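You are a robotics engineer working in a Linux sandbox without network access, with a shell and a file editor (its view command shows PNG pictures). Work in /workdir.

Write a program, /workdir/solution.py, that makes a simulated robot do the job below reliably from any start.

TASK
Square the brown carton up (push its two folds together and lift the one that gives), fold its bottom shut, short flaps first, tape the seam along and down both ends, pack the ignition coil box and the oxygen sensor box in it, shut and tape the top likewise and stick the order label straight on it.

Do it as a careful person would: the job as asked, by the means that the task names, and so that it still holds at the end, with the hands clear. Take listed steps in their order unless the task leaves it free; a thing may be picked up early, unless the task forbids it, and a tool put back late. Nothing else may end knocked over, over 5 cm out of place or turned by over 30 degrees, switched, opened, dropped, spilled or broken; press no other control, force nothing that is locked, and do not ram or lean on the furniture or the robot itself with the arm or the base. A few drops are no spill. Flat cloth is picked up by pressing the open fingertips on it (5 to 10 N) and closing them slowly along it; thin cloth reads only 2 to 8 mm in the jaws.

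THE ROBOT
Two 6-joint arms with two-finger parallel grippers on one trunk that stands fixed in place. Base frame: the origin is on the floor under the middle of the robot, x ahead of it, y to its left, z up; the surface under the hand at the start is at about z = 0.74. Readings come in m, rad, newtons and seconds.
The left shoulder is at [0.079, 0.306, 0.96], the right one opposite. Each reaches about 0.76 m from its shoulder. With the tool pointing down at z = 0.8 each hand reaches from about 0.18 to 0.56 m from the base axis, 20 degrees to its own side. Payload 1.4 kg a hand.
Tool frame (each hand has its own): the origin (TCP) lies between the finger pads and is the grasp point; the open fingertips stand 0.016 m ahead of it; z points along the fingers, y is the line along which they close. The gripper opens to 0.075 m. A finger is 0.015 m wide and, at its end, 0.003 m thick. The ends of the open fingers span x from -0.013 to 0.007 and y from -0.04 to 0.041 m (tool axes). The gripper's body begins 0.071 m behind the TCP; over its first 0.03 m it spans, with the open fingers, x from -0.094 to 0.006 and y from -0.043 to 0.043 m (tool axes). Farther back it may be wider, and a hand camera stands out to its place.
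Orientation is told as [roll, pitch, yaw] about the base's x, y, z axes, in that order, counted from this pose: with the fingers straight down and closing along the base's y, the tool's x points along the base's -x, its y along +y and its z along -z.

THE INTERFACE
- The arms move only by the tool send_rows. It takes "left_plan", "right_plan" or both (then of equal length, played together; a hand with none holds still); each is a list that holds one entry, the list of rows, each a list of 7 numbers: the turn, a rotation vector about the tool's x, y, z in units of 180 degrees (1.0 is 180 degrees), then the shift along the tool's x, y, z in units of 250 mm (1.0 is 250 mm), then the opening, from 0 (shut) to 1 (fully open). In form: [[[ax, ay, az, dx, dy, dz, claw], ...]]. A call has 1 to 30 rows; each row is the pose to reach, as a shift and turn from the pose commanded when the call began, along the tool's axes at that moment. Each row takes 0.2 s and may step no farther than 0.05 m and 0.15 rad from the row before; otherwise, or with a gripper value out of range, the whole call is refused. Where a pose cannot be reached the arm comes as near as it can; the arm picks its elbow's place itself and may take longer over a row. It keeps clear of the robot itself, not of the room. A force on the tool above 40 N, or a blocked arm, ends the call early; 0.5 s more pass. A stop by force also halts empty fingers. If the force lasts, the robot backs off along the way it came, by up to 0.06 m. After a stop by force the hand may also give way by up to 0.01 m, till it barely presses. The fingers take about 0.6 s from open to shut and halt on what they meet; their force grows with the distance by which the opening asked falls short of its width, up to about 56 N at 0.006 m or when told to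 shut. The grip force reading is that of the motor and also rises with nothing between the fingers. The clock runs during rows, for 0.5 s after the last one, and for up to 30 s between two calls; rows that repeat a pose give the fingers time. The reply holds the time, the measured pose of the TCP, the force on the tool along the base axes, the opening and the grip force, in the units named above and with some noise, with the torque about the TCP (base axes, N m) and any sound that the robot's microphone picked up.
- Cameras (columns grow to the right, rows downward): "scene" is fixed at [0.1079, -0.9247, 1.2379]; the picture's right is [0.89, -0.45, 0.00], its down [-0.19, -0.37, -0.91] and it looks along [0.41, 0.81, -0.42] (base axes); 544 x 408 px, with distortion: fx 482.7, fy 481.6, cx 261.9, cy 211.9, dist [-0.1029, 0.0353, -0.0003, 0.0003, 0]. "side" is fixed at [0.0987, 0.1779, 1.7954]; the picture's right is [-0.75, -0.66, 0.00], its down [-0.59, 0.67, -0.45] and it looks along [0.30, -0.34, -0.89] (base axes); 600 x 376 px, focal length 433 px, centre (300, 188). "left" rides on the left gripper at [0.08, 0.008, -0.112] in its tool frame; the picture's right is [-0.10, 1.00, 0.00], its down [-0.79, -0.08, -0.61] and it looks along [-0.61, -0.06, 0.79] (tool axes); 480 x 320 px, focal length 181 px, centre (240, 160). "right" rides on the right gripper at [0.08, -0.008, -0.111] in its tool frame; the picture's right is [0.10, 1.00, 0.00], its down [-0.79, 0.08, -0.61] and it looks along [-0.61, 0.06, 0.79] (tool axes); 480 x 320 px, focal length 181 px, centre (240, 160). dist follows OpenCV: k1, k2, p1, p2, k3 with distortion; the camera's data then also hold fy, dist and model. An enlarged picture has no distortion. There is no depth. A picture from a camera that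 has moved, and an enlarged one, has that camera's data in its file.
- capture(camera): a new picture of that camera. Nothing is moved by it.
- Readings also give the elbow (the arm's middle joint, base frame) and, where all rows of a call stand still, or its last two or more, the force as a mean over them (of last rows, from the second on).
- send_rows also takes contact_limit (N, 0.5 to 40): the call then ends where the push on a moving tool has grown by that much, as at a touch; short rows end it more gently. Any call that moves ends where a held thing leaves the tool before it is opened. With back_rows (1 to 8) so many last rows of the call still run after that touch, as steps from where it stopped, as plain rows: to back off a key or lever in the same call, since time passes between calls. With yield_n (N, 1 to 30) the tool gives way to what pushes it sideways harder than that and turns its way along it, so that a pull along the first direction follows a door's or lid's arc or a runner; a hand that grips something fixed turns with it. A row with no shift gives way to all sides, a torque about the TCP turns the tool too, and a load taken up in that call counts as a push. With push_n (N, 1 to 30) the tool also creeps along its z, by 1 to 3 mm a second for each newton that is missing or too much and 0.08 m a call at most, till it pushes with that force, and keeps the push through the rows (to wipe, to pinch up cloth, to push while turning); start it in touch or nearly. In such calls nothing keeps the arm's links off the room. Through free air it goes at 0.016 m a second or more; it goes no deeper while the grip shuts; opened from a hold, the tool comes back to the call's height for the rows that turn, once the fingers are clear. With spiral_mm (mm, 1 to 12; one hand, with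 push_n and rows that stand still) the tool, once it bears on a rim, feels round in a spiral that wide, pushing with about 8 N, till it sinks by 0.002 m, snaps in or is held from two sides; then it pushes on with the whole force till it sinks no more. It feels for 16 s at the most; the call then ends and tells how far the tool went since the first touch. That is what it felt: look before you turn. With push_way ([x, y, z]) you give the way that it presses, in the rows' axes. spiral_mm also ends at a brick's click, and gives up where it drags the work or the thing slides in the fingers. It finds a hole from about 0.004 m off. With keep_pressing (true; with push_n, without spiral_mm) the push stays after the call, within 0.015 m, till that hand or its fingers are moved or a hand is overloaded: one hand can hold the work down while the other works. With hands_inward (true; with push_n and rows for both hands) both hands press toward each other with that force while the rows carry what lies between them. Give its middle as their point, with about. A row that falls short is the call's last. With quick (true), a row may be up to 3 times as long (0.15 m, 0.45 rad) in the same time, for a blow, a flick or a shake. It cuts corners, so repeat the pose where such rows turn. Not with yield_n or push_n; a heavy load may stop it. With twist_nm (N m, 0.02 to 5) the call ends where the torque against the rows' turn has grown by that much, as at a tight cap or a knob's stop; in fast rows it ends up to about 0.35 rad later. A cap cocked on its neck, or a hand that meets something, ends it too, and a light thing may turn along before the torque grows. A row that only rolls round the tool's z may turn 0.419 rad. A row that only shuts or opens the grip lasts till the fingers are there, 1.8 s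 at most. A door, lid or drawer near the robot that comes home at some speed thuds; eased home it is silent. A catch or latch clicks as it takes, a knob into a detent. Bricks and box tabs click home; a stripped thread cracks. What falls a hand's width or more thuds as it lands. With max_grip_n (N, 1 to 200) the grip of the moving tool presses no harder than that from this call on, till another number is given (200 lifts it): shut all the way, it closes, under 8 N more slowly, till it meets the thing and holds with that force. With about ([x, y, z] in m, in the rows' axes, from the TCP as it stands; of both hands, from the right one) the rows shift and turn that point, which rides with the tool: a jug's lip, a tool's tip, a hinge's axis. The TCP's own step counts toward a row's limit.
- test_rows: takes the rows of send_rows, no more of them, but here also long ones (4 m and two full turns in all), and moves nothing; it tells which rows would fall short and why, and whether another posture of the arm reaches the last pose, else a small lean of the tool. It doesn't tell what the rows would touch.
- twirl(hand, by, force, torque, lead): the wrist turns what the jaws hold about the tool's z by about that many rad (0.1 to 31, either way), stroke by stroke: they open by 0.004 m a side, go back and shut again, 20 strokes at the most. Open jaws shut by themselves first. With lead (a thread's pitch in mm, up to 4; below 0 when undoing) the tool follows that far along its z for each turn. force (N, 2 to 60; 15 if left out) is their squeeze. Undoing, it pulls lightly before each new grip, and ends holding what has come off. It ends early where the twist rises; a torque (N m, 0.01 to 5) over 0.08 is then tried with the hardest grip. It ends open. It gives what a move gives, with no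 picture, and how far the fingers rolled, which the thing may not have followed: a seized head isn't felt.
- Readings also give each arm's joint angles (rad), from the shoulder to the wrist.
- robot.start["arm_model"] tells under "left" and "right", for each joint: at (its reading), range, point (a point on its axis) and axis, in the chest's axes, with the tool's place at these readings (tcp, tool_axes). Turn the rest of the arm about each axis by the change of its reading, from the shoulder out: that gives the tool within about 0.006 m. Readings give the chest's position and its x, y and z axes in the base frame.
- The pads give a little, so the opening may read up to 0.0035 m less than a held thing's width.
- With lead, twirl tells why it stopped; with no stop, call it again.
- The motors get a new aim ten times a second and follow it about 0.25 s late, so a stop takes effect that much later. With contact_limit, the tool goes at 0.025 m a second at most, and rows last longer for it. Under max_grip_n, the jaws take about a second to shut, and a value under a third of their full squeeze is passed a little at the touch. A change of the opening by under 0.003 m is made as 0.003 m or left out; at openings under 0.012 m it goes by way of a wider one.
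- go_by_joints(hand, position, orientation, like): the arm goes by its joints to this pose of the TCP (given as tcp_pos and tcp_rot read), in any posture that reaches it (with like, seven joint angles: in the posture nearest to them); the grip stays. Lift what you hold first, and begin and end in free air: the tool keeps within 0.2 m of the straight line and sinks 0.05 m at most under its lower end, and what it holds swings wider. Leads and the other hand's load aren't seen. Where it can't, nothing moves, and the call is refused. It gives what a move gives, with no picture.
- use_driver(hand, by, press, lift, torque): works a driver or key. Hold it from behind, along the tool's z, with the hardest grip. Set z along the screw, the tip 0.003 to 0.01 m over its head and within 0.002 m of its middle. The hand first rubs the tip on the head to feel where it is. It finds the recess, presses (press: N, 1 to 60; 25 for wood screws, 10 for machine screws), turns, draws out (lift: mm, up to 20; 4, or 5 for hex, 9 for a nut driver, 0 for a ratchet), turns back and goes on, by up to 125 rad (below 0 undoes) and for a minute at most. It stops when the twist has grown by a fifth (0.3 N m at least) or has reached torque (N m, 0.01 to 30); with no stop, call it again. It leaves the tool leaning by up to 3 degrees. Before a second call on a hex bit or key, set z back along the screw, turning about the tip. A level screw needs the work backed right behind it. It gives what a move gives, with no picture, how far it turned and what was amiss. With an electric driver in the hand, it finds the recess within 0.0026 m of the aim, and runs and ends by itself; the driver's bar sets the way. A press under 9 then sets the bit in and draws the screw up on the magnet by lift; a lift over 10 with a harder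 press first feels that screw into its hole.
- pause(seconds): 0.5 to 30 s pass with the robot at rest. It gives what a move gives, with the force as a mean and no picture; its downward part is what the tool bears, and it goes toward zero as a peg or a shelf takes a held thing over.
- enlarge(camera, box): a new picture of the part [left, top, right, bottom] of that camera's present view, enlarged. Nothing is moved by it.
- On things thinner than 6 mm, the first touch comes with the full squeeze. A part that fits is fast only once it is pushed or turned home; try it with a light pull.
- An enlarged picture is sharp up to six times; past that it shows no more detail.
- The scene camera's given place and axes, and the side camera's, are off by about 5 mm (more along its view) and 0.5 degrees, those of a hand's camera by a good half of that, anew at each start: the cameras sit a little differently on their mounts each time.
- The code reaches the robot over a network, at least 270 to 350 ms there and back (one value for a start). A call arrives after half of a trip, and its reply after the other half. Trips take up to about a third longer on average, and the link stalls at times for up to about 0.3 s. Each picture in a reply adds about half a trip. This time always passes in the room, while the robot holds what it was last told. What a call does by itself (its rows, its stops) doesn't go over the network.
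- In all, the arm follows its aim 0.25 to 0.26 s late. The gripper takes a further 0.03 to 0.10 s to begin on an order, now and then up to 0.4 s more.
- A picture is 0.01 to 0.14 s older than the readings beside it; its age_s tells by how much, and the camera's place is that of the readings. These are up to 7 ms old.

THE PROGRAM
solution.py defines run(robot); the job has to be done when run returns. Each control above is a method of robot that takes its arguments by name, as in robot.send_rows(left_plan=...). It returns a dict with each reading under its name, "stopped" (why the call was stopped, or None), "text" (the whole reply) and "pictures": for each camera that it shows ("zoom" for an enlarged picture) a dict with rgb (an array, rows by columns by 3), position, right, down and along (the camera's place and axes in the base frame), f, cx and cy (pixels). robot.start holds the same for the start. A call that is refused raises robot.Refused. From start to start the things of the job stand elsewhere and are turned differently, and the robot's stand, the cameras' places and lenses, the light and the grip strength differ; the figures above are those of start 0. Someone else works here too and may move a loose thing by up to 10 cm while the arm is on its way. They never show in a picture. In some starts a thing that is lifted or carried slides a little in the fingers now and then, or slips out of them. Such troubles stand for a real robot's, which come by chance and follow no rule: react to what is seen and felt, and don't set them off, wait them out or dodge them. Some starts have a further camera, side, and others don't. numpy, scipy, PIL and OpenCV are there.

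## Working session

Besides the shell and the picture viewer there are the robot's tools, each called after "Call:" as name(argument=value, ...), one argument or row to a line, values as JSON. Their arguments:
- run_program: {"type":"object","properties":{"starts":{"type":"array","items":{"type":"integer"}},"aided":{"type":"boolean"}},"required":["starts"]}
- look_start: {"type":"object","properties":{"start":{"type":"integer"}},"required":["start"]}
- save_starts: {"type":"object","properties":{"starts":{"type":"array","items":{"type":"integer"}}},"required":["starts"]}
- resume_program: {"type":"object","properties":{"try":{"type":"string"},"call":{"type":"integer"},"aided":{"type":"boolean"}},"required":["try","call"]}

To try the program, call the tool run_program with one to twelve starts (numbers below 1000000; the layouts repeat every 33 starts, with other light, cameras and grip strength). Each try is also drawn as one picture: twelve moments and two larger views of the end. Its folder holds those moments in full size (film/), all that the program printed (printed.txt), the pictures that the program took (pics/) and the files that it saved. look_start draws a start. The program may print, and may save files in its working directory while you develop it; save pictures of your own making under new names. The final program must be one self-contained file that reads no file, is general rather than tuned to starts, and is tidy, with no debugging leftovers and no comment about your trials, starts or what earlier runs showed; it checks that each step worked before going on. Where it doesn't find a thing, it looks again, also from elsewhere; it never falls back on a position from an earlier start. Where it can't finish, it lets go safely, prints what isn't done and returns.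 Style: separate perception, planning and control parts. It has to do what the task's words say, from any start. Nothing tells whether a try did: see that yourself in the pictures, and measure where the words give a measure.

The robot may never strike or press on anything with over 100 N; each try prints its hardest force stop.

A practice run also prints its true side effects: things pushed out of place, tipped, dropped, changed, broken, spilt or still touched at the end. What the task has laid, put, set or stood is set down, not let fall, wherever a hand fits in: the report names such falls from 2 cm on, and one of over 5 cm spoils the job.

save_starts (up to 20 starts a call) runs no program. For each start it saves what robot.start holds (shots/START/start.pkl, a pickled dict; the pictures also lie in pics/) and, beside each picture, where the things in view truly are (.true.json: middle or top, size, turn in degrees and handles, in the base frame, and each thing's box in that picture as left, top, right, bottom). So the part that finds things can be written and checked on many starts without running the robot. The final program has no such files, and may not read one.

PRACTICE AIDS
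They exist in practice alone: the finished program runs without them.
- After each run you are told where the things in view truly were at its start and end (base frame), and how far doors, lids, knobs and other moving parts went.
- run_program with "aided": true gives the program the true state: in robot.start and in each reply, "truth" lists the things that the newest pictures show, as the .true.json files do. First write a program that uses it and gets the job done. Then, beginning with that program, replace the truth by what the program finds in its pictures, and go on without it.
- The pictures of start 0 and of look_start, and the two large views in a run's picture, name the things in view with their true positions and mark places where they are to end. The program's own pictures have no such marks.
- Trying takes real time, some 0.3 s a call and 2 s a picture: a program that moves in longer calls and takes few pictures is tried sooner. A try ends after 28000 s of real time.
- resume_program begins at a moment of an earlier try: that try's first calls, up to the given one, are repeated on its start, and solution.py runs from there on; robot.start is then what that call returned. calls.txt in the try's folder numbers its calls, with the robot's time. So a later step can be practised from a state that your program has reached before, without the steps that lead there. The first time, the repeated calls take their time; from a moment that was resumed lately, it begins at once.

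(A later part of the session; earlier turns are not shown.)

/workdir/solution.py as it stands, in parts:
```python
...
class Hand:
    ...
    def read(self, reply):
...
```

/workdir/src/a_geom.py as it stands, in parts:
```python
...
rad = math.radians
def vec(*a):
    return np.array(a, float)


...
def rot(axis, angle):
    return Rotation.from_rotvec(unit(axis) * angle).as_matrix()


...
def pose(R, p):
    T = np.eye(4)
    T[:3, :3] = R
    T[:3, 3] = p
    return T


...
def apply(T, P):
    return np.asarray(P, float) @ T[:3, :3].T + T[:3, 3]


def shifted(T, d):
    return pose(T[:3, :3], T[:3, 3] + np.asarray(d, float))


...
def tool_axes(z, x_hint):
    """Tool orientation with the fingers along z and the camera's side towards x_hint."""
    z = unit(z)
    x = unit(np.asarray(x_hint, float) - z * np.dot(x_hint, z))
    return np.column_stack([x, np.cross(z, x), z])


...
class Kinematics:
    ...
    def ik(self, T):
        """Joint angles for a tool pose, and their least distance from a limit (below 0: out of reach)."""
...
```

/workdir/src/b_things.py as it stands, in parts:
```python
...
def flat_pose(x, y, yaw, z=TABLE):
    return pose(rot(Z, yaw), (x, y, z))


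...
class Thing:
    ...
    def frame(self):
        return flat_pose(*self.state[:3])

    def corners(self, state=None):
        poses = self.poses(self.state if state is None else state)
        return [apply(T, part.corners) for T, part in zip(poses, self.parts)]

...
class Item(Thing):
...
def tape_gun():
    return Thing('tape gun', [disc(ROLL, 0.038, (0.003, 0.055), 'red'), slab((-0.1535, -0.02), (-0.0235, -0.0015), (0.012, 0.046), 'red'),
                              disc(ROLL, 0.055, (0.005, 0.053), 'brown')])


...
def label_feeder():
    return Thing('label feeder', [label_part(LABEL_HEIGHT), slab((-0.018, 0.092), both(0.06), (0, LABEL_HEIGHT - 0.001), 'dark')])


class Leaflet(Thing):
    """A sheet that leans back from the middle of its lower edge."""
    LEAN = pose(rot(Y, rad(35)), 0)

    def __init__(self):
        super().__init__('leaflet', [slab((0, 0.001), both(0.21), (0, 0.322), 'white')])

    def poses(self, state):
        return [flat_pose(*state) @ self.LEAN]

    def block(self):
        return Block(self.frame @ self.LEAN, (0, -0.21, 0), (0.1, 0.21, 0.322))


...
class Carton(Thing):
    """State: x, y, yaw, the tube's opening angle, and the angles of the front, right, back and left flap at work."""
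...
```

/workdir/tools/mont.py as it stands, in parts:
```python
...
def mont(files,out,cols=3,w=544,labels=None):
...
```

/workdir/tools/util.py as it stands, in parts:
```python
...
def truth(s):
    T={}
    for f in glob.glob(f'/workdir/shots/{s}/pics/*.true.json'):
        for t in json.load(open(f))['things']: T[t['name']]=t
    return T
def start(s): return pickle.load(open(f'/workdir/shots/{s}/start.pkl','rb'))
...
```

```bash
cd /workdir && for f in e14 e19 e20 e21 e22 e23; do echo "#### $f"; cat old/exp/$f.py; done; echo; for f in lib.py survey0.py calib.py util.py dry.py build.sh last.sh; do echo "#### $f"; cat tools/$f; done
```

```text
#### e14
def short_flap(rig,side,yaw,hold):
    R=rig.right; R.claw=0
    H,n=creases()[side]; H=H-Z*.004+n*.002
    rig.travel(R,ramp(R,H,n,0,.125,30,0*Z,.02,yaw),others(),[ramp(R,H,n,0,.087,30,0*Z,.02,yaw)])
    rig.move({R:[ramp(R,H,n,*arc(a),lam,-V*Z+n*V*math.tan(rad(45-lam)),s,yaw) for a,lam,s,V in ((0,30,.02,7),(20,30,.02,8),(40,30,.02,8),(55,33,.02,7),(70,36,.02,6),(85,38,.02,6))]},step=.008); show(rig,'ramp','r')
    def tip(x,z,lam,V,f=0): return ramp(R,H,n,x,z,lam,-V*Z-n*f,0,yaw)
    rig.move({R:[tip(.055,.002,20,6),tip(.055,0,0,6),tip(.052,-.015,0,5),tip(.05,-.028,0,4,1)]},step=.008); show(rig,'deep','r')
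    for i in range(3):
        d=apply(R.pose,TIP)[2]-(H[2]-.037)
        if abs(d)>.002: rig.move({R:[shifted(R.cmd,-Z*d)]},step=.004); show(rig,'  %.3f'%d,'r')
    for i in range(hold//30): rig.take(robot_.pause(seconds=30))
    show(rig,'held','r')
    rig.move({R:[tip(.052,-.02,0,2),tip(.055,0,0,0),tip(.055,.035,0,0),tip(.055,.1,15,0)]},step=.008); show(rig,'  rest','r')
def run(robot):
    global robot_; robot_=robot
    rig,kw=load_state(robot,'033_start13/stood'); L,R=rig.left,rig.right
    look=lambda: zoom(robot,'side',(.42,-.15,.85),0.6)
    look()
    short_flap(rig,'right',0,30); look()
    short_flap(rig,'left',-10,30)
    look(); save_state(rig,'short')
    cr=creases(); H,n=cr['back']; cam=np.cross(Z,n); ex=-n; ey=-cam
    R.claw=1; L.claw=1
    G=lambda a,r=.05: held(H,n,a,cam,r,.08,0)
    rig.travel(R,G(15,.12),others(),[G(15,.09),G(10)]); show(rig,'pre','r')
    rig.grip({R:0},rows=4,max_grip_n=200); show(rig,'grip','r'); log(R.width)
    ex=rot(Z,rad(22))@X; ey=np.cross(Z,ex); c=vec(.40,-.15,.917); H=c+ex*.075; n=-ex; cam=-ey
    rig.move({R:[shifted(R.cmd,Z*.008),shifted(G(10),Z*.008),G(10)]},step=.008); show(rig,'set','r')
    for a in (16,23,30,40,48):
        rig.move({R:[push(R,G(a),-4*Z)]},step=.008,turn=.06); show(rig,a,'r'); log('      M',rig.reply['right_moment'])
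    look()
    def lp(x,z,F,w=.075,y=.07):
        o=tool_axes(-Z-ey*math.tan(rad(33)),ey)
        return push(L,pose(o,c+ex*x+ey*y+Z*z-o@TIP),F),w/.075
    rig.travel(L,lp(-.06,.11,0*Z)[0],others(),[lp(-.06,.062,0*Z)]); show(rig,'pre')
    for a,f in ((0,1),(15,4),(30,5),(45,4)):
        x,z=arc(a,.062)
        rig.move({L:[lp(x-.073+.0375,z,ex*f-Z*f*.8)],R:[push(R,G(48),-3*Z-ex*f*.7)]},step=.008); show(rig,a)
    rig.move({L:[lp(0,.036,-6*Z,.055)],R:[push(R,G(52),-2*Z)]},step=.008); show(rig,'straddle')
    look()
    rig.grip({R:.35},rows=3); rig.move({R:[(G(52,.11),.35),(eased(R,shifted(G(30,.16),-ey*.05)),.35)]},step=.015); show(rig,'off')
    for z,V,w in ((.025,10,.045),(.012,15,.035),(.004,20,.03),(.004,24,.03)):
        rig.move({L:[lp(0,z,-V*Z,w)]},step=.008); show(rig,V,'l')
    look(); save_state(rig,'shut')
#### e19
def run(robot):
    global robot_; robot_=robot
    rig,kw=load_state(robot,'039_start13/short'); L,R=rig.left,rig.right
    look=lambda: zoom(robot,'side',(.42,-.13,.87),0.5)
    look()
    G=pose(rot(Z,rad(34)),(.471,-.592,.769)); g=take_gun(rig,G)
    look()
    W=pose(rot(Z,rad(20)),(.41,-.14,.917))
    long_flap(rig,'front',W); look()
    long_flap(rig,'back',W,pose(rot(Z,rad(52)),(.42,-.14,.917))); look()
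    W=standing_frame(); log(W[:3,3]); W=W if robot.__class__.__name__!='Mock' else pose(rot(Z,rad(52)),(.42,-.14,.917))
    straddle(rig,W); look(); W=standing_frame() if robot.__class__.__name__!='Mock' else W
    save_state(rig,'shut',g=g,W=W)
    tape(rig,W,g,look)
    drop_gun(rig,G,g); look(); zoom(robot,'scene',(.42,-.13,.87),0.4)
    save_state(rig,'taped')
#### e20
def run(robot):
    global robot_; robot_=robot
    rig,kw=load_state(robot,'046_start13/taped'); L,R=rig.left,rig.right
    look=lambda: zoom(robot,'side',(.42,-.13,.85),0.5)
    look(); W=box_frame(); W2=pose(rot(Z,rad(8)),(.41,-.14,W[2,3]))
    turn_box(rig,W,W2); look()
    W=box_frame() if robot.__class__.__name__!='Mock' else W2; log(W[:3,3],math.degrees(math.atan2(W[1,0],W[0,0])))
    flip(rig,W,look); zoom(robot,'scene',(.42,-.13,.85),0.45)
    save_state(rig,'flipped')
#### e21
def run(robot):
    global robot_; robot_=robot
    rig,kw=load_state(robot,'048_start13/turned'); L,R=rig.left,rig.right
    look=lambda: zoom(robot,'side',(.38,-.14,.85),0.45)
    look(); W=box_frame()
    ex,ey=W[:3,0],W[:3,1]; O=W[:3,3]*(1,1,0)+Z*TABLE
    def at(h,x,z,out=0,f=0,lift=0):
        s=1 if h is L else -1
        o=tool_axes(-s*ey*.8-Z*(.56 if h is L else .52)+ex*(.15 if h is L else .3),-ex)
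        return push(h,pose(o,O+ex*x+Z*z+s*ey*(.109+out)-o@TIP),-s*ey*f+Z*lift)
    def both(*ws,step=.008):
        rig.move({h:[at(h,*w) for w in ws] for h in (L,R)},step=step); note_truth(rig.reply); t=TRUTH['brown carton']
        cx=rot(Z,rad(t['yaw']))@X; up=rot(-cx,rad(t['tilt']-90))@Z
        F=pose(np.column_stack([np.cross(-cx,up),-cx,up]),t['centre'])
        log(ws[-1],[np.round(1000*apply(inv(F),apply(h.pose,TIP))).astype(int).tolist() for h in (L,R)],np.round(L.force),np.round(R.force),t['centre'],t['yaw'],t['tilt'])
    both((-.036,.17,.04),(-.036,.107,.025),step=.02)
    both((-.036,.107,0,2),(-.036,.107,0,8))
    for x,z in ((-.02,.135),(0,.155),(.01,.17),(.02,.175),(.035,.15),(.045,.125)): both((x,z,0,8,.5))
    look()
    both((.045,.125,0,0),(.045,.125,.02),(.02,.07,.02)); look()
    both((.02,.07,0,2),(.02,.07,0,8))
    for x,z in ((.025,.1),(.03,.125),(.03,.14),(.035,.15),(.04,.13),(.045,.11)): both((x,z,0,8,.5))
    look()
    both((.045,.11,0,0),(.045,.11,.03),(.0,.2,.08),step=.012); look(); save_state(rig,'flipped')
#### e22
def lab():
    t=TRUTH.get('order label'); return t and (t['centre'],t['yaw'],t['tilt'],t['size'],t.get('foot_top_z'))
def run(robot):
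    global robot_; robot_=robot
    rig,kw=load_state(robot,'048_start13/turned'); L,R=rig.left,rig.right
    zoom(robot,'side',(.40,.24,.8),0.25)
    F=thing('order label'); ey=F[:3,1]; ex=F[:3,0]; log(F)
    a=rot(Z,rad(30))@ey
    def at(d,z,p,c=-1):
        o=tool_axes(a*math.cos(rad(p))-Z*math.sin(rad(p)),c*np.cross(a,Z))
        return pose(o,F[:3,3]-ey*.039-a*d+Z*z-o@TIP)
    for p in (10,15,20,25,30,35): log(p,[(round(L.kin.ik(at(0,0,p,c))[1],2),round(L.kin.ik(at(.025,0.01,p,c))[1],2)) for c in (1,-1)])
    L.claw=.5
    B=others(.0)+[Block(thing('label feeder'),(-.06,-.06,-.04),(.06,.06,.04))]
    p=20
    rig.travel(L,at(.025,.06,p+5),B,[at(.022,.012,p)]); show(rig,'pre','l')
    r=robot.capture(camera='left'); keep(r['pictures']['left'],'l'); zoom(robot,'side',(.40,.24,.8),0.25)
    rig.move({L:[at(0,.006,p)]},step=.008); show(rig,'in','l')
    r=robot.capture(camera='left'); keep(r['pictures']['left'],'l'); 
    rig.grip({L:0},rows=4,max_grip_n=200); show(rig,'grip','l'); log(L.width,L.squeeze)
    r=robot.capture(camera='left'); keep(r['pictures']['left'],'l'); zoom(robot,'side',(.40,.24,.8),0.25); log(lab())
    rig.move({L:[at(.005,.02,p),at(.01,.05,p),at(.01,.1,p)]},step=.008); show(rig,'up','l')
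    r=robot.capture(camera='left'); keep(r['pictures']['left'],'l'); zoom(robot,'side',(.40,.24,.88),0.25); log(lab())
    save_state(rig,'label')
#### e23
def lab():
    t=TRUTH.get('order label'); return t and (t['centre'],t['yaw'],t['tilt'],t.get('foot_top_z'))
def run(robot):
    global robot_; robot_=robot
    rig,kw=load_state(robot,'051_start13/label'); L,R=rig.left,rig.right
    look=lambda: (zoom(robot,'side',(.37,-.10,.92),0.22),log('   ',lab()))
    def side(): keep(robot.enlarge(camera='left',box=[150,40,330,160])['pictures']['zoom'],'l')
    look(); W=box_frame(); ex,ey=W[:3,0],W[:3,1]; log(W[:3,3])
    a=rot(Z,rad(30))@-ey
    def at(d,z,p=20,c=-1):
        o=tool_axes(a*math.cos(rad(p))-Z*math.sin(rad(p)),c*np.cross(a,Z))
        return pose(o,apply(W,(-.042,.08,0))-a*d+Z*z-o@TIP)
    B=others(.08)+[Block(thing('label feeder'),(-.06,-.06,-.04),(.06,.06,.1))]
    rig.move({L:[shifted(L.cmd,Z*.12)]})
    rig.travel(L,at(0,.13),B,[at(0,.08)]); show(rig,'pre','l'); look(); side()
    for z in (.06,.045,.03,.018,.006):
        rig.move({L:[at(0,z)]},step=.008); show(rig,z,'l'); log('   ',lab())
        if z in (.03,): side()
    look(); side()
    save_state(rig,'down')
    rig.move({L:[(shifted(at(0,.006),Z*.007),.2)]},step=.002); show(rig,'open','l'); side(); log('   ',lab())
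    rig.move({L:[at(.03,.018)]},step=.005); show(rig,'back','l'); look(); side()
    rig.move({L:[at(.06,.06)]},step=.01); show(rig,'away','l'); look(); side()
    save_state(rig,'laid')

#### lib.py
import sys,time; sys.path.insert(0,'/workdir/tools')
from util import *
for _f in sorted(glob.glob('/workdir/src/*.py')): exec(compile(open(_f).read(),_f,'exec'))
np.set_printoptions(precision=3,suppress=True,linewidth=200)
_s=start(5); K={h:Kinematics(_s['arm_model'][h],np.array(_s['chest position'])) for h in('left','right')}
def overlay(p,things,scale=2):
    im=p.rgb[:,:,::-1].copy(); m=p.free<2; im[m]=im[m]*.7+np.array([60,0,60]); im=cv2.resize(im,None,fx=scale,fy=scale,interpolation=cv2.INTER_CUBIC)
    e=Edges(p,[x for t in things for x in t.parts],[T for t in things for T in t.poses(t.state)])
    for u,o in zip(e.U,e.outline): cv2.circle(im,tuple(np.round(((u+.5)*scale-.5)*16).astype(int)),20,(0,0,255) if o else (255,255,0),-1,cv2.LINE_AA,4)
    return im
#### survey0.py
exec(open('/workdir/tools/lib.py').read())
def pics(st):
    ps=[]
    for cam,d in st['pictures'].items():
        p=Picture(d,cam); C=[];r=[]
        for h in K:
            c,rr=arm_balls(K[h],np.array(st[h+'_joint angles'])[Kinematics.USED][None],hand_balls(.075)); c=c[0]
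            if h==cam: c,rr=c[:-3],rr[:-3]
            else: rr=rr+.015
            C.append(c); r.append(rr)
        p.hide(np.vstack(C),np.concatenate(r)); p.grey=p.table_colour()
        if p.grey is not None: ps.append(p)
    return ps
out={}; ims=[]
for s in map(int,sys.argv[1:]):
    st=start(s); T=truth(s); ps=[p for p in pics(st) if p.camera not in K]; t0=time.time()
    th=[Carton(),Item('coil',(.15,.052,.045),'blue'),Item('sensor',(.11,.045,.04),'green'),label_feeder(),tape_gun(),Leaflet()]
    line='%2d'%s
    for t,n,dy in zip(th,('brown carton left wall','ignition coil box','oxygen sensor box','order label','red tape gun','leaflet'),(90,0,0,90,0,90)):
        sc=search(t,ps,np.radians(np.arange(-90,90,15)) if t.symmetry<4 or n=='leaflet' else np.radians(np.arange(-180,180,15)))
        tw,cov,q=fit([t],[[.015,.015,.15]+[0]*(len(t.state)-3)],ps,np.diag(([.003]*3+[.005]*3)*len(ps))**2)
        if t is not th[0]:
            for p,T0 in zip(ps,keepT): p.T=T0
        keepT=[p.T for p in ps]
        e='%d %d %d'%(t.state[0]*1e3,t.state[1]*1e3,math.degrees(t.state[2]))
        if n in T:
            yaw=rad(T.get('brown carton inside' if t is th[0] else n)['yaw']+dy); c=vec(*T[n]['centre'])+rot(Z,yaw)@(vec(0,-.105,0) if t is th[0] else vec(-.0965,0,0) if n=='leaflet' else 0*Z)
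            e='e%d %d %.0f'%(*np.round((t.state[:2]-c[:2])*1e3),math.degrees(wrap(t.state[2]-yaw,t.symmetry)))
        line+=' |%s %.1f %.2f %s'%(t.name[:2],sc,q[0],e)
    E=table_edge(ps,th); line+=' | E %d %.0f'%(E[0,3]*1e3,math.degrees(math.atan2(E[1,0],E[0,0]))); print(line,'%.0fs'%(time.time()-t0),flush=True)
    out[s]=dict(things={t.name:t.state for t in th},edge=E)
    p=ps[-1]; im=overlay(p,th); a,b=(p.project(apply(E,[(0,-.6,0),(0,.35,0)]))*2).astype(int); cv2.line(im,tuple(a),tuple(b),(0,255,0),2); ims.append(im)
pickle.dump(out,open('/workdir/view/lay%d.pkl'%len(out),'wb'))
mont(ims,'/workdir/view/a.png',2 if len(ims)<5 else 6,900 if len(ims)<5 else 320,labels=sys.argv[1:])
#### calib.py
exec(open('/workdir/tools/lib.py').read())
def known(T):
    c=Carton(); t=T['brown carton left wall']; yaw=rad(T['brown carton inside']['yaw']+90); p=vec(*t['centre'])+rot(Z,yaw)@vec(0,-.105,0); c.state[:3]=p[0],p[1],yaw
    th=[c]
    for n,col in (('ignition coil box','blue'),('oxygen sensor box','green')):
        if n in T: i=Item(n,T[n]['size'],col); i.state=vec(*T[n]['centre'][:2],rad(T[n]['yaw'])); th.append(i)
    return th
def measure(run,s):
    T=truth(s); st=start(s); MOUNT={h:inv(pose(from_rpy(st[h+'_tcp_rot']),st[h+'_tcp_pos']))@Picture(st['pictures'][h],h).T for h in K}
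    out={h:[] for h in K}
    for f in sorted(glob.glob('/workdir/runs/%s/pics/*.png'%run)):
        cam=f.split('_')[-1][:-4]
        if cam not in K or '000_' in f: continue
        p=Picture(loadpic(f),cam); th=known(T); Tt=p.T@inv(MOUNT[cam])
        B=hand_balls(.075)[:-3]; p.hide(apply(Tt,B[:,:3]),B[:,3]); p.grey=p.table_colour()
        if p.grey is None: continue
        tw,cov,q=fit(th,[[.0005,.0005,.004]+[0]*(len(t.state)-3) for t in th],[p],np.diag([.015]*3+[.06]*3)**2)
        if q[0]>.8: out[cam].append(dict(T=Tt,cam=p.told,tw=tw,cov=cov[-6:,-6:],q=K[cam].ik(Tt)[0]))
    return out
if __name__=='__main__':
    D={r:measure(r,int(r.split('start')[1])) for r in sys.argv[1:]}
    pickle.dump(D,open('/workdir/view/calib.pkl','wb'))
#### util.py
import json,glob,pickle,numpy as np,cv2,sys
sys.path.insert(0,'/workdir/tools')
from mont import mont
def loadpic(f):
    p=json.load(open(f[:-4]+'.json'))
    for k in('position','right','down','along'): p[k]=np.array(p[k])
    p['rgb']=cv2.imread(f)[:,:,::-1].copy()
    return p
def proj(p,P):
    d=np.asarray(P,float)-p['position']
    z=d@p['along']; x=d@p['right']/z; y=d@p['down']/z
    if 'dist' in p:
        k1,k2,p1,p2,k3=p['dist']; r=x*x+y*y; g=1+k1*r+k2*r*r+k3*r**3
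        x,y=x*g+2*p1*x*y+p2*(r+2*x*x),y*g+p1*(r+2*y*y)+2*p2*x*y
    u=np.stack([p['f']*x+p['cx']-0.5,p.get('fy',p['f'])*y+p['cy']-0.5],-1)
    u[z<=0.01]=-1e4
    return u
def ortho(p,z=0.74,x0=0.0,x1=1.0,y0=-0.8,y1=0.6,res=0.003):
    xs=np.arange(x1,x0,-res); ys=np.arange(y1,y0,-res)
    X,Y=np.meshgrid(xs,ys,indexing='ij')
    u=proj(p,np.stack([X,Y,np.full_like(X,z)],-1)).astype(np.float32)
    return cv2.remap(p['rgb'][:,:,::-1],u[...,0],u[...,1],cv2.INTER_LINEAR)
def truth(s):
    T={}
    for f in glob.glob(f'/workdir/shots/{s}/pics/*.true.json'):
        for t in json.load(open(f))['things']: T[t['name']]=t
    return T
def start(s): return pickle.load(open(f'/workdir/shots/{s}/start.pkl','rb'))
def recs(run):
    out=[]; f=open(f'/workdir/runs/{run}/rec.pkl','rb')
    while True:
        try: out.append(pickle.load(f))
        except EOFError: return out
#### dry.py
"""dry run of solution.py on a purely kinematic stand-in: dry.py START [state.pkl]"""
import sys,os,runpy,copy,traceback
sys.path.insert(0,'/workdir/tools')
from util import *
os.makedirs('/tmp/dry',exist_ok=True); os.chdir('/tmp/dry')
G=runpy.run_path('/workdir/solution.py')
class Mock:
    class Refused(Exception): pass
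    def __init__(s,n,state=None):
        s.start=start(n); s.start['truth']=list(truth(n).values()); s.t=0; s.calls=0
        s.kin={h:G['Kinematics'](s.start['arm_model'][h],np.array(s.start['chest position'])) for h in('left','right')}
        s.T={h:G['pose'](G['from_rpy'](s.start[h+'_tcp_rot']),s.start[h+'_tcp_pos']) for h in s.kin}; s.w={h:0.075 for h in s.kin}
        if state:
            d=pickle.load(open('/workdir/runs/'+state+'.pkl','rb'))
            for h in s.kin: s.T[h]=d['hands'][h]['cmd'].copy(); s.w[h]=d['hands'][h]['width']
            import re
            run,name=state.split('/'); t=float(re.findall('STATE %s time (.*)'%name,open('/workdir/runs/%s/log.txt'%run).read())[-1]); T={x['name']:x for x in s.start['truth']}
            for x in recs(run):
                if x['r']['time_s']<=t+.01 and x['r'].get('truth'):
                    tt=x['r']['truth']; T.update({y['name']:y for y in (tt['things'] if isinstance(tt,dict) else tt)})
            s.start['truth']=list(T.values())
            print('call',[l.split()[0] for l in open('/workdir/runs/%s/calls.txt'%run) if len(l.split())>1 and l.split()[1]=='%.1f'%t])
    def rep(s,stopped=None):
        r=dict(s.start); r['stopped']=stopped; r['time_s']=s.t; s.calls+=1
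        for h,T in s.T.items():
            q=s.kin[h].ik(T)[0]
            r[h+'_tcp_pos']=T[:3,3].tolist(); r[h+'_tcp_rot']=G['to_rpy'](T[:3,:3]).tolist(); r[h+'_joint angles']=[q[0],q[1],0,*q[2:]]; r[h+'_gripper_width']=s.w[h]
        return r
    def send_rows(s,**k):
        for h in s.kin:
            if h+'_plan' in k:
                rows=k[h+'_plan'][0]; T0=s.T[h]; assert len(rows)<=30
                for r in rows:
                    T=T0@G['pose'](G['from_rotvec'](np.array(r[:3])*np.pi),np.array(r[3:6])*.25)
                    d,a=G['gap'](T,s.T[h]); assert d<=0.05 and a<=0.15,(d,a); assert 0<=r[6]<=1
                    if 'contact_limit' in k and G['apply'](T,(0,0,0.016))[2]<0.739: return s.rep('touch')
                    s.T[h]=T; s.w[h]=r[6]*0.075
        s.t+=0.2*len(rows)+0.9
        return s.rep()
    def test_rows(s,**k): return s.rep()
    def pause(s,seconds): s.t+=seconds; return s.rep()
    def capture(s,camera): return s.rep()
    def enlarge(s,camera,box):
        r=s.rep(); r['pictures']={'zoom':s.start['pictures'][camera]}; return r
m=Mock(int(sys.argv[1]),sys.argv[2] if len(sys.argv)>2 else None)
try: G['run'](m); print('dry ok',m.calls,'calls',round(m.t),'s')
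except Exception as e:
    tb=traceback.extract_tb(e.__traceback__); print('DRY FAIL',repr(e)); print('\n'.join(f'  {t.lineno} {t.line[:150]}' for t in tb[1:4]))
#### build.sh
#!/bin/bash
cd /workdir; cat src/*.py exp/dev.py exp/$1.py > solution.py; python3 -m py_compile solution.py
#### last.sh
#!/bin/bash
# usage: last.sh cols width [glob]
cd /workdir; d=$(ls -d runs/* | tail -1); echo $d; cat $d/log.txt; python3 tools/mont.py view/a.png ${1:-4} ${2:-420} $d/${3:-v*}.png
```

View /workdir/start0/pics/000_scene.png

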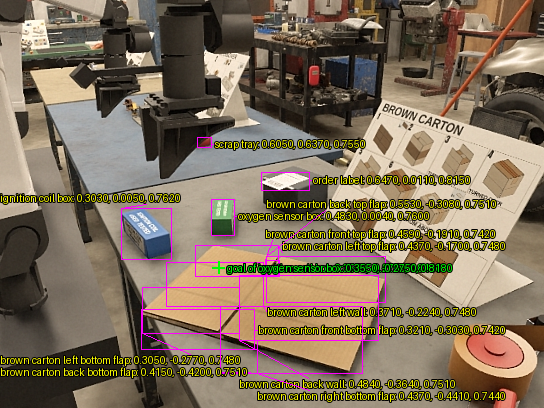

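```bash
cd /workdir && sed -i 's/LEAN = pose(rot(Y, rad(35)), 0)/LEAN = pose(rot(Y, rad(30)), 0)/; s/0\.322/0.305/g' src/b_things.py && python3 - <<'E'
import re
s=open('/workdir/tools/survey0.py').read()
s=s.replace("np.radians(np.arange(-90,90,15)) if t.symmetry<4 or n=='leaflet' else np.radians(np.arange(-180,180,15))","np.radians(np.arange(-45,46,15)) if n=='leaflet' else np.radians(np.arange(-90,90,15)) if t.symmetry<4 or n=='order label' else np.radians(np.arange(-180,180,15))")
open('/workdir/tools/survey0.py','w').write(s)
E
python3 tools/survey0.py $(seq 0 32); python3 - <<'E'
import pickle
st=pickle.load(open('/workdir/shots/0/start.pkl','rb'))
print(st.keys()); print(st['text'][:1500])
E
```

```text
 0 |ca 1.5 0.98 e-7 -6 0 |co 1.4 0.86 e-7 -9 0 |se 1.5 0.90 e-9 -8 1 |la 1.0 0.65 e-9 -5 -0 |ta 0.6 0.61 653 -626 153 |le 0.9 0.92 704 -286 1 | E 232 1 3s
 1 |ca 1.2 0.99 e-6 7 0 |co 1.7 0.96 e-6 4 -1 |se 1.7 0.93 e-7 5 0 |la 0.7 0.60 e-8 4 -0 |ta 1.7 0.95 470 -534 -15 |le 1.0 0.85 725 -264 -7 | E 288 -3 3s
 2 |ca 1.1 0.98 e-1 5 -0 |co 1.7 0.95 e1 4 -0 |se 1.5 0.90 e1 3 -1 |la 1.0 0.59 e0 3 -0 |ta 1.1 0.96 599 -689 26 |le 1.0 0.93 731 -287 -2 | E 326 -2 2s
 3 |ca 1.4 0.98 e-5 -3 0 |co 0.5 0.21 e422 142 -37 |se 0.9 0.73 e-4 -7 -1 |la 0.7 0.55 e-4 -3 -2 |ta 1.2 0.93 521 -528 10 |le 0.9 0.91 674 -174 -9 | E 360 14 2s
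 4 |ca 1.4 0.97 e-2 -7 -0 |co 0.7 0.78 e-3 -11 -0 |se 1.0 0.91 e-2 -7 1 |la 0.7 0.53 e-4 -9 -0 |ta 1.6 0.91 536 -384 17 |le 1.2 0.94 735 -154 4 | E 244 6 2s
 5 |ca 1.2 0.98 e0 -1 -1 |co 0.8 0.60 e1 -9 0 |se 1.5 0.89 e0 -2 -1 |la 1.0 0.65 e-1 -2 0 |ta 1.4 0.90 513 -531 28 |le 0.7 0.93 653 -152 4 | E 262 -1 2s
 6 |ca 1.3 0.98 e-6 -1 0 |co 0.8 0.72 e-5 -1 0 |se 1.4 0.91 e-7 -3 1 |la 0.9 0.60 e-7 -1 1 |ta 1.5 0.84 502 -463 -15 |le 0.6 0.28 830 -186 -32 | E 310 -4 3s
 7 |ca 1.5 0.97 e-5 -2 0 |co 1.6 0.86 e-5 -4 0 |se 1.2 0.94 e-7 -8 0 |la 1.1 0.71 e-5 -1 -1 |ta 0.9 0.89 445 -682 12 |le 0.7 0.92 630 -323 -13 | E 242 -6 3s
 8 |ca 1.6 0.99 e-2 -1 0 |co 0.9 0.68 e-3 -3 -1 |se 1.3 0.80 e-3 -3 1 |la 0.7 0.68 e-5 -1 -0 |ta 1.2 0.95 560 -678 -11 |le 0.9 0.89 745 -339 -6 | E 290 -3 3s
 9 |ca 1.2 0.92 e-8 -3 -0 |co 1.2 0.91 e-7 -5 -1 |se 1.4 0.90 e-7 -4 -0 |la 1.1 0.68 e-10 -4 0 |ta 0.6 0.67 e0 1 3 |le 0.7 0.98 735 -165 -8 | E 266 -5 2s
10 |ca 1.5 0.99 e-8 -3 -1 |co 0.8 0.87 e-5 -3 0 |se 1.0 0.90 e-6 -3 1 |la 0.5 0.55 e-7 -3 -1 |ta 1.0 0.88 433 -578 11 |le 1.1 0.85 584 -253 15 | E 230 -0 3s
11 |ca 1.2 0.98 e-1 -11 -1 |co 1.3 0.91 e2 -7 -1 |se 1.1 0.90 e3 -10 -2 |la 0.5 0.61 e12 3 -89 |ta 1.7 0.93 382 -535 2 |le 0.9 0.95 597 -255 10 | E 228 -8 3s
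12 |ca 1.5 0.97 e-3 -8 0 |co 0.6 0.66 e-3 -8 -2 |se 1.1 0.86 e-3 -8 -3 |la 0.9 0.60 e-4 -10 0 |ta 1.3 0.90 580 -459 8 |le 1.4 0.99 702 -114 -3 | E 238 2 3s
13 |ca 1.0 0.98 e-2 -2 -0 |co 1.3 0.80 e-2 -4 0 |se 0.7 0.87 e-1 -6 1 |la 0.4 0.74 e-1 -4 1 |ta 0.7 0.82 e5 -7 4 |le 1.0 0.88 e0 0 0 | E 188 -3 3s
14 |ca 1.2 0.71 e-5 3 -1 |co 0.5 0.70 e-4 7 -0 |se 1.2 0.95 e-6 0 1 |la 0.7 0.56 e-6 4 -1 |ta 1.2 0.84 523 -506 7 |le 0.8 0.91 778 -154 0 | E 314 -1 3s
15 |ca 1.3 0.99 e-1 2 0 |co 1.5 0.93 e-1 3 -0 |se 1.4 0.86 e-1 2 -1 |la 1.0 0.65 e-2 2 -0 |ta 0.4 0.78 557 -597 71 |le 1.1 0.95 691 -138 -17 | E 254 -6 3s
16 |ca 1.5 0.99 e-1 -8 -1 |co 0.8 0.84 e1 -10 -2 |se 1.3 0.83 e2 -10 0 |la 0.7 0.29 e6 12 -104 |ta 1.1 0.95 444 -582 -22 |le 0.6 0.90 688 -286 2 | E 290 -5 3s
17 |ca 1.6 0.99 e-11 0 0 |co 1.4 0.95 e-10 -1 -0 |se 1.3 0.81 e-12 -1 1 |la 1.0 0.62 e-13 -2 -1 |ta 0.8 0.69 576 -587 -2 |le 1.0 0.89 757 -134 -10 | E 340 -4 3s
18 |ca 1.4 0.96 e-2 -6 -1 |co 1.0 0.92 e-1 -8 1 |se 0.9 0.88 e-1 -9 1 |la 0.7 0.64 e-1 -5 -0 |ta 1.0 0.97 526 -529 -1 |le 0.9 0.94 671 -149 10 | E 192 7 3s
19 |ca 1.3 0.99 e-4 -7 0 |co 1.5 0.93 e-2 -8 -0 |se 1.1 0.80 e-3 -10 0 |la 0.6 0.69 e-8 -11 1 |ta 1.3 0.91 507 -623 14 |le 1.2 0.93 701 -231 0 | E 276 4 2s
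20 |ca 1.1 0.94 e-2 8 -0 |co 0.7 0.73 e-1 10 -0 |se 1.3 0.81 e-3 6 0 |la 0.7 0.61 e-1 8 0 |ta 1.0 0.85 520 -462 -15 |le 0.6 0.42 833 -534 53 | E 296 -0 2s
21 |ca 1.5 0.98 e-6 -1 -0 |co 1.5 0.78 e-6 -3 -0 |se 1.4 0.86 e-6 -2 0 |la 0.7 0.67 e-9 -5 1 |ta 0.6 0.73 e0 6 2 |le 0.9 0.89 e2 7 -0 | E 226 4 3s
22 |ca 1.4 0.98 e-13 -9 0 |co 1.0 0.85 e-13 -11 -1 |se 1.1 0.88 e-16 -12 0 |la 1.0 0.58 e-17 -11 1 |ta 1.5 0.92 425 -496 19 |le 1.0 0.93 668 -251 2 | E 266 16 2s
23 |ca 1.4 0.98 e5 9 -0 |co 1.7 0.95 e6 7 0 |se 1.6 0.93 e7 7 -0 |la 0.9 0.53 e5 5 -0 |ta 1.6 0.96 618 -524 25 |le 1.2 0.93 801 -159 1 | E 330 4 2s
24 |ca 1.5 0.99 e-1 4 -1 |co 1.5 0.88 e0 3 -0 |se 1.6 0.86 e2 3 -1 |la 1.0 0.69 e-1 4 -1 |ta 0.8 0.94 569 -623 22 |le 0.9 0.91 741 -206 -7 | E 282 -4 3s
25 |ca 0.9 0.99 e-6 7 0 |co 1.6 0.95 e-5 4 0 |se 1.7 0.94 e-6 5 0 |la 0.9 0.73 e-6 5 0 |ta 1.6 0.91 406 -647 3 |le 1.0 0.69 693 -365 6 | E 284 -5 3s
26 |ca 1.5 0.98 e-3 -2 -1 |co 1.1 0.74 e-2 -2 -1 |se 0.8 0.60 e-2 -4 -1 |la 0.7 0.59 e-5 -5 -0 |ta 1.5 0.86 522 -520 12 |le 0.9 0.95 717 -205 7 | E 294 -6 3s
27 |ca 1.5 0.94 e-1 9 0 |co 0.7 0.94 e-4 8 0 |se 1.3 0.70 e-4 10 0 |la 0.8 0.59 e-2 7 1 |ta 0.6 0.91 428 -509 20 |le 0.9 0.84 662 -162 1 | E 242 -3 2s
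28 |ca 1.4 0.98 e5 -2 -0 |co 1.8 0.93 e4 -4 0 |se 1.0 0.85 e3 -5 -1 |la 1.1 0.63 e2 -6 -0 |ta 1.3 0.85 660 -468 9 |le 1.1 0.98 814 -108 -2 | E 344 2 3s
29 |ca 1.7 0.96 e-1 0 -1 |co 1.1 0.83 e1 -1 0 |se 1.4 0.85 e0 -3 3 |la 1.1 0.60 e1 -2 -1 |ta 1.4 0.88 526 -638 -6 |le 1.0 0.92 687 -291 3 | E 248 1 3s
30 |ca 1.4 0.98 e-1 -2 -0 |co 1.5 0.80 e0 -2 -1 |se 0.9 0.82 e3 -1 -4 |la 0.9 0.63 e-1 -3 -0 |ta 1.3 0.81 458 -449 14 |le 0.7 0.97 666 -131 0 | E 186 -1 3s
31 |ca 1.3 0.99 e-7 1 0 |co 0.5 0.56 e-9 -3 -0 |se 1.3 0.71 e-9 0 0 |la 0.6 0.65 e-12 -3 -0 |ta 1.5 0.92 619 -594 1 |le 1.0 0.95 713 -141 -1 | E 294 3 3s
32 |ca 1.5 0.92 e2 0 0 |co 1.2 0.96 e1 0 0 |se 1.6 0.95 e1 2 0 |la 1.0 0.65 e3 -5 -0 |ta 1.0 0.94 526 -498 -10 |le 0.7 0.54 846 -418 55 | E 284 -7 3s
dict_keys(['stopped', 'text', 'time_s', 'left_tcp_pos', 'left_tcp_rot', 'left_ft_force', 'left_moment', 'left_gripper_width', 'left_finger_force', 'left_joint angles', 'left_elbow', 'right_tcp_pos', 'right_tcp_rot', 'right_ft_force', 'right_moment', 'right_gripper_width', 'right_finger_force', 'right_joint angles', 'right_elbow', 'chest position', 'chest axes', 'pictures', 'arm_model'])
time_s: 0.0
left_tcp_pos: [0.3031, 0.387, 0.9528]
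left_tcp_rot: [0.009, 0.01, 0.0]
left_ft_force: [0.5, 0.0, -0.2]
left_moment: [-0.01, 0.02, 0.03]
left_gripper_width: 0.0749
left_finger_force: 0.0
left_joint angles: [-0.288, 0.119, 0.0, 1.81, 1.222, 1.581, -0.288]
left_elbow: [0.1091, 0.3151, 1.222]
right_tcp_pos: [0.2723, -0.2844, 1.0206]
right_tcp_rot: [0.009, 0.0, -0.002]
right_ft_force: [-1.1, 0.6, 0.5]
right_moment: [0.03, 0.01, -0.03]
right_gripper_width: 0.0749
right_finger_force: 0.1
right_joint angles: [0.056, -0.049, 0.0, 1.712, 1.478, 1.562, 0.056]
right_elbow: [0.0669, -0.2999, 1.2241]
chest position: [0.0, -0.0, 0.96]
chest axes: [[1.0, 0.0, 0.0], [0.0, 1.0, 0.0], [0.0, 0.0, 1.0]]
```

View /workdir/view/a.png

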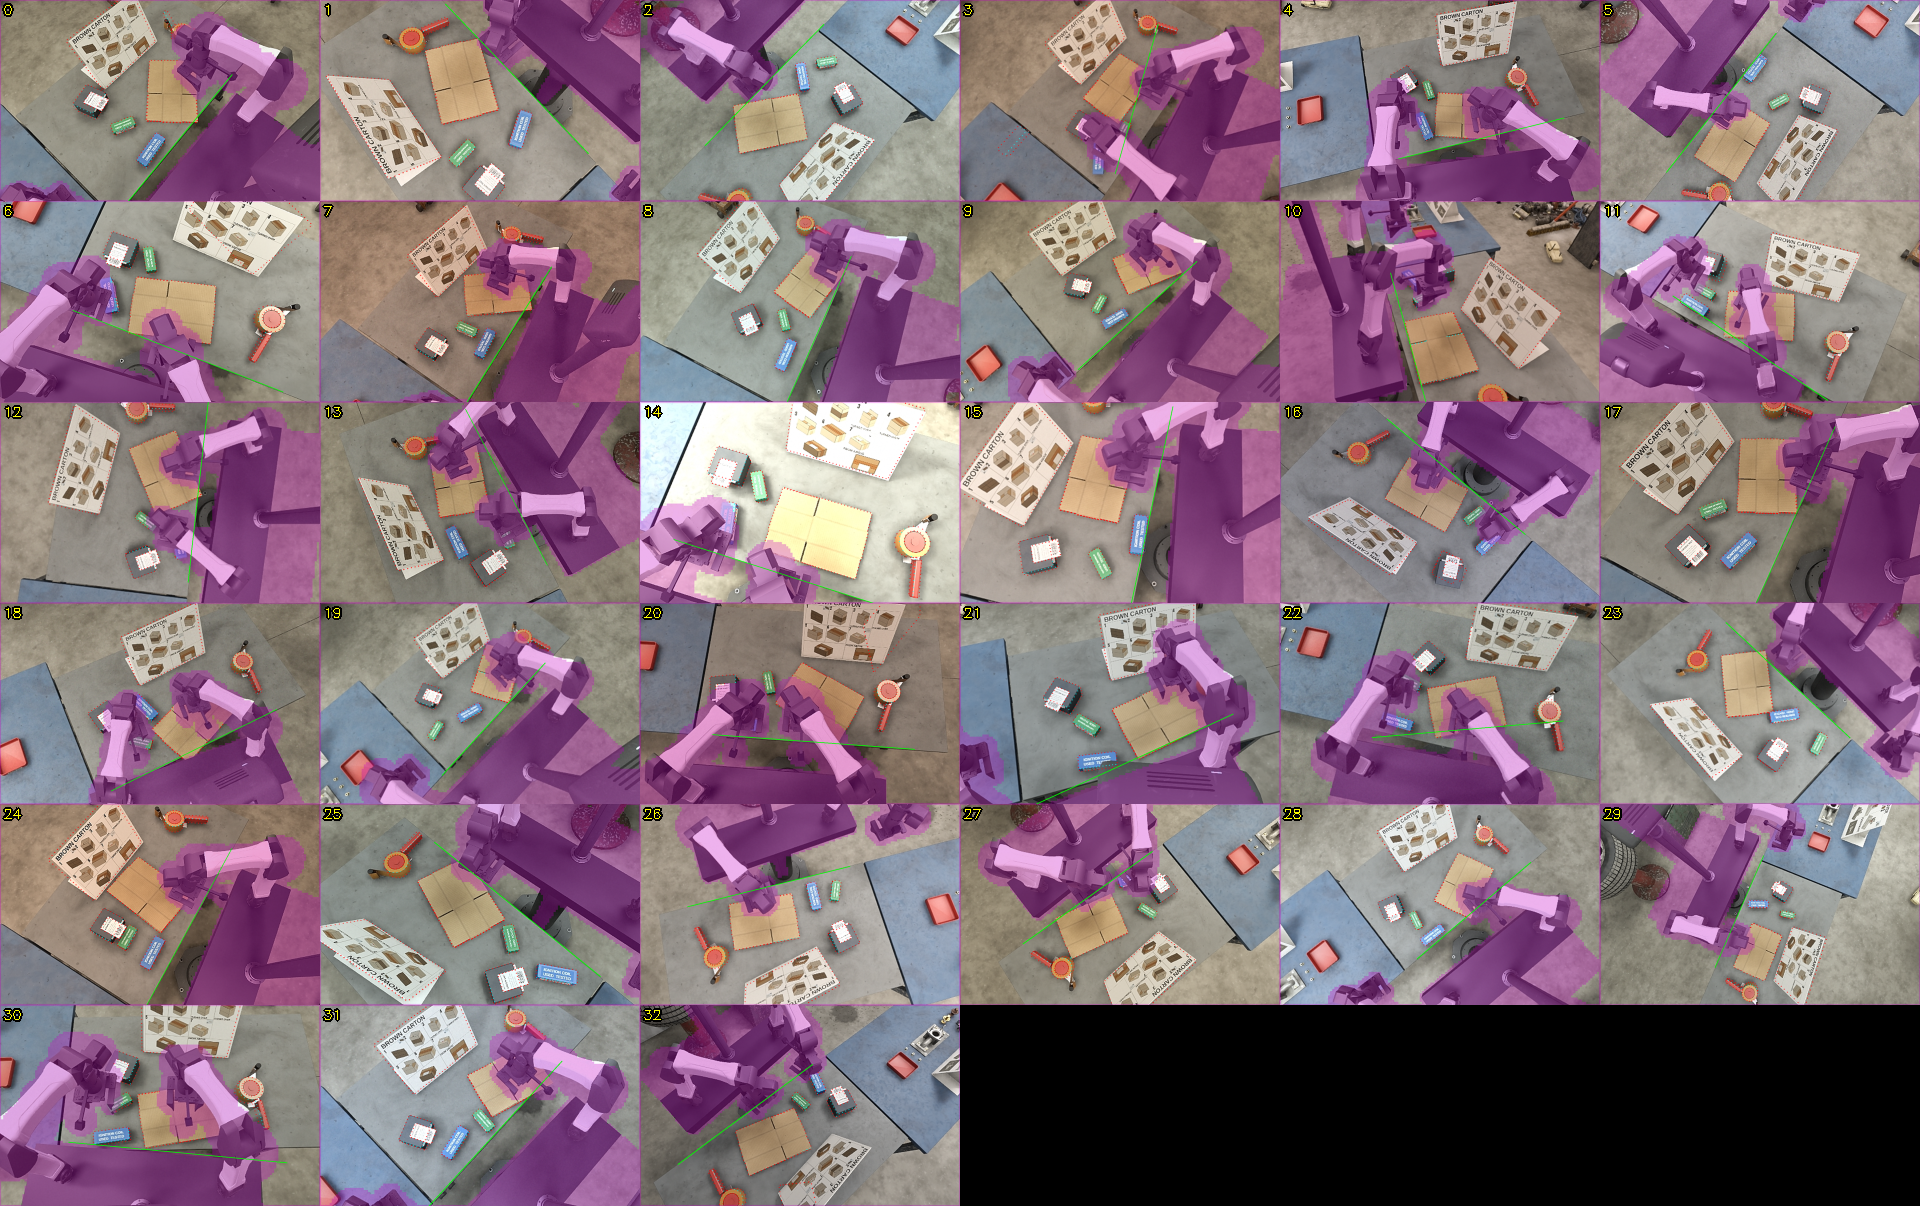

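```bash
cd /workdir && cat > tools/layouts.py <<'E'
exec(open('/workdir/tools/lib.py').read())
L=pickle.load(open('/workdir/view/lay33.pkl','rb'))
for s in L:
    T=truth(s); th=L[s]['things']
    for k,n,dy in (('coil','ignition coil box',0),('sensor','oxygen sensor box',0),('label feeder','order label',90)):
        if n in T: th[k]=vec(*T[n]['centre'][:2],rad(T[n]['yaw']+dy))
L[6]['things']['leaflet']=vec(.75,-.2,0.1); L[20]['things']['leaflet']=vec(.75,-.3,0); L[32]['things']['leaflet']=vec(.74,-.25,0)
L[3]['edge']=flat_pose(.27,0,-.08); L[22]['edge']=flat_pose(.21,0,.0)
pickle.dump(L,open('/workdir/tools/layouts.pkl','wb'))
ims=[]
for s in L:
    im=np.full((250,420,3),255,np.uint8); px=lambda P:np.c_[(.45-np.atleast_2d(P)[:,1])/.003,(.88-np.atleast_2d(P)[:,0])/.003].astype(np.int32)
    th=[Carton(),Item('coil',(.15,.052,.045),'blue'),Item('sensor',(.11,.045,.04),'green'),label_feeder(),tape_gun(),Leaflet()]
    col=dict(brown=(60,140,200),blue=(255,0,0),green=(0,160,0),white=(190,190,190),dark=(40,40,40),red=(0,0,255))
    for t in th:
        t.state=L[s]['things'][t.name]
        for c,p in list(zip(t.corners(),t.parts))[::-1]: cv2.fillConvexPoly(im,cv2.convexHull(px(c)),col[p.colour])
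    a,b=px(apply(L[s]['edge'],[(0,-.8,0),(0,.45,0)])); cv2.line(im,tuple(a),tuple(b),(0,0,0),1)
    for y in(.3,-.3): cv2.circle(im,tuple(px([.06,y])[0]),int(.49/.003),(200,0,200),1)
    cv2.polylines(im,[px([(.294,-.02),(.546,-.02),(.546,-.38),(.294,-.38)])],True,(0,0,0)); ims.append(im)
    line='%2d'%s
    for t in th[1:3]:
        for h in K:
            best=None
            for side in (0,10,20,30):
                for tl in (12,0,-15,25,-30,-45,40,-60):
                    for sg in(1,-1):
                        for f in(0,math.pi):
                            G=t.frame@pose(rot(Z,f)@rot(X,sg*rad(side))@tool_axes((math.sin(rad(tl)),0,-math.cos(rad(tl))),X),(0,0,.032))
                            if best is None and K[h].ik(G)[1]>.1 and K[h].ik(shifted(G,Z*.03))[1]>.05: best=(side,tl)
            line+=' | %s %s %s'%(t.name[0],h[0],best)
    print(line)
mont(ims,'/workdir/view/a.png',5,400,labels=[str(s) for s in L])
E
python3 tools/layouts.py
```

```text
 0 | c l (0, 12) | c r (0, 12) | s l (0, 12) | s r (0, -15)
 1 | c l (0, 12) | c r (0, -15) | s l (10, -60) | s r (0, -60)
 2 | c l (0, -15) | c r (0, 12) | s l (0, 12) | s r (0, -45)
 3 | c l (0, 12) | c r None | s l (0, 12) | s r (0, -15)
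 4 | c l (0, 12) | c r (0, -45) | s l (0, -15) | s r (0, -60)
 5 | c l (0, 12) | c r (0, 0) | s l (0, 12) | s r (0, -30)
 6 | c l (0, 12) | c r (0, -45) | s l (0, -45) | s r (0, -60)
 7 | c l (0, 12) | c r (0, 12) | s l (0, -15) | s r (0, 0)
 8 | c l (0, 12) | c r (0, -15) | s l (0, -30) | s r (0, 12)
 9 | c l (0, 12) | c r (0, 12) | s l (0, -15) | s r (0, 12)
10 | c l (0, 12) | c r (0, -45) | s l (0, 12) | s r (0, 0)
11 | c l (0, 12) | c r (0, -30) | s l (0, 12) | s r (0, -30)
12 | c l (0, 12) | c r (0, -15) | s l (0, 0) | s r (0, -60)
13 | c l (0, 12) | c r (0, -45) | s l (0, 12) | s r (0, -15)
14 | c l (0, 12) | c r (0, -45) | s l (0, -30) | s r (0, -60)
15 | c l (0, 12) | c r (0, 12) | s l (0, 12) | s r (10, 25)
16 | c l (0, 12) | c r (20, -45) | s l (0, 12) | s r (0, 12)
17 | c l (0, 12) | c r (0, -45) | s l None | s r (0, -60)
18 | c l (0, 0) | c r (0, -30) | s l (0, 12) | s r (0, -15)
19 | c l (0, 12) | c r (0, 0) | s l (0, 12) | s r (20, -45)
20 | c l (0, 12) | c r (0, -30) | s l (0, -30) | s r (0, -45)
21 | c l (0, 12) | c r (0, 12) | s l (0, 12) | s r (0, -15)
22 | c l (0, 12) | c r (0, -30) | s l (0, 12) | s r (0, -60)
23 | c l (0, -15) | c r (0, 12) | s l (0, 12) | s r (0, -60)
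24 | c l (0, 12) | c r (0, -15) | s l (0, 12) | s r (0, -45)
25 | c l (0, 12) | c r (10, 25) | s l (0, 12) | s r (0, 0)
26 | c l (0, 12) | c r (0, -15) | s l (0, 12) | s r (30, 12)
27 | c l (0, 12) | c r (0, -15) | s l (0, -15) | s r (0, -30)
28 | c l (0, 12) | c r (0, -30) | s l (0, 0) | s r (30, -60)
29 | c l (0, 12) | c r (0, 12) | s l (0, -45) | s r (0, -45)
30 | c l (0, 12) | c r (0, -15) | s l (0, 12) | s r (0, 25)
31 | c l (0, 12) | c r (0, -15) | s l (0, -15) | s r (0, 12)
32 | c l (0, 12) | c r None | s l (0, 12) | s r (0, -30)
```

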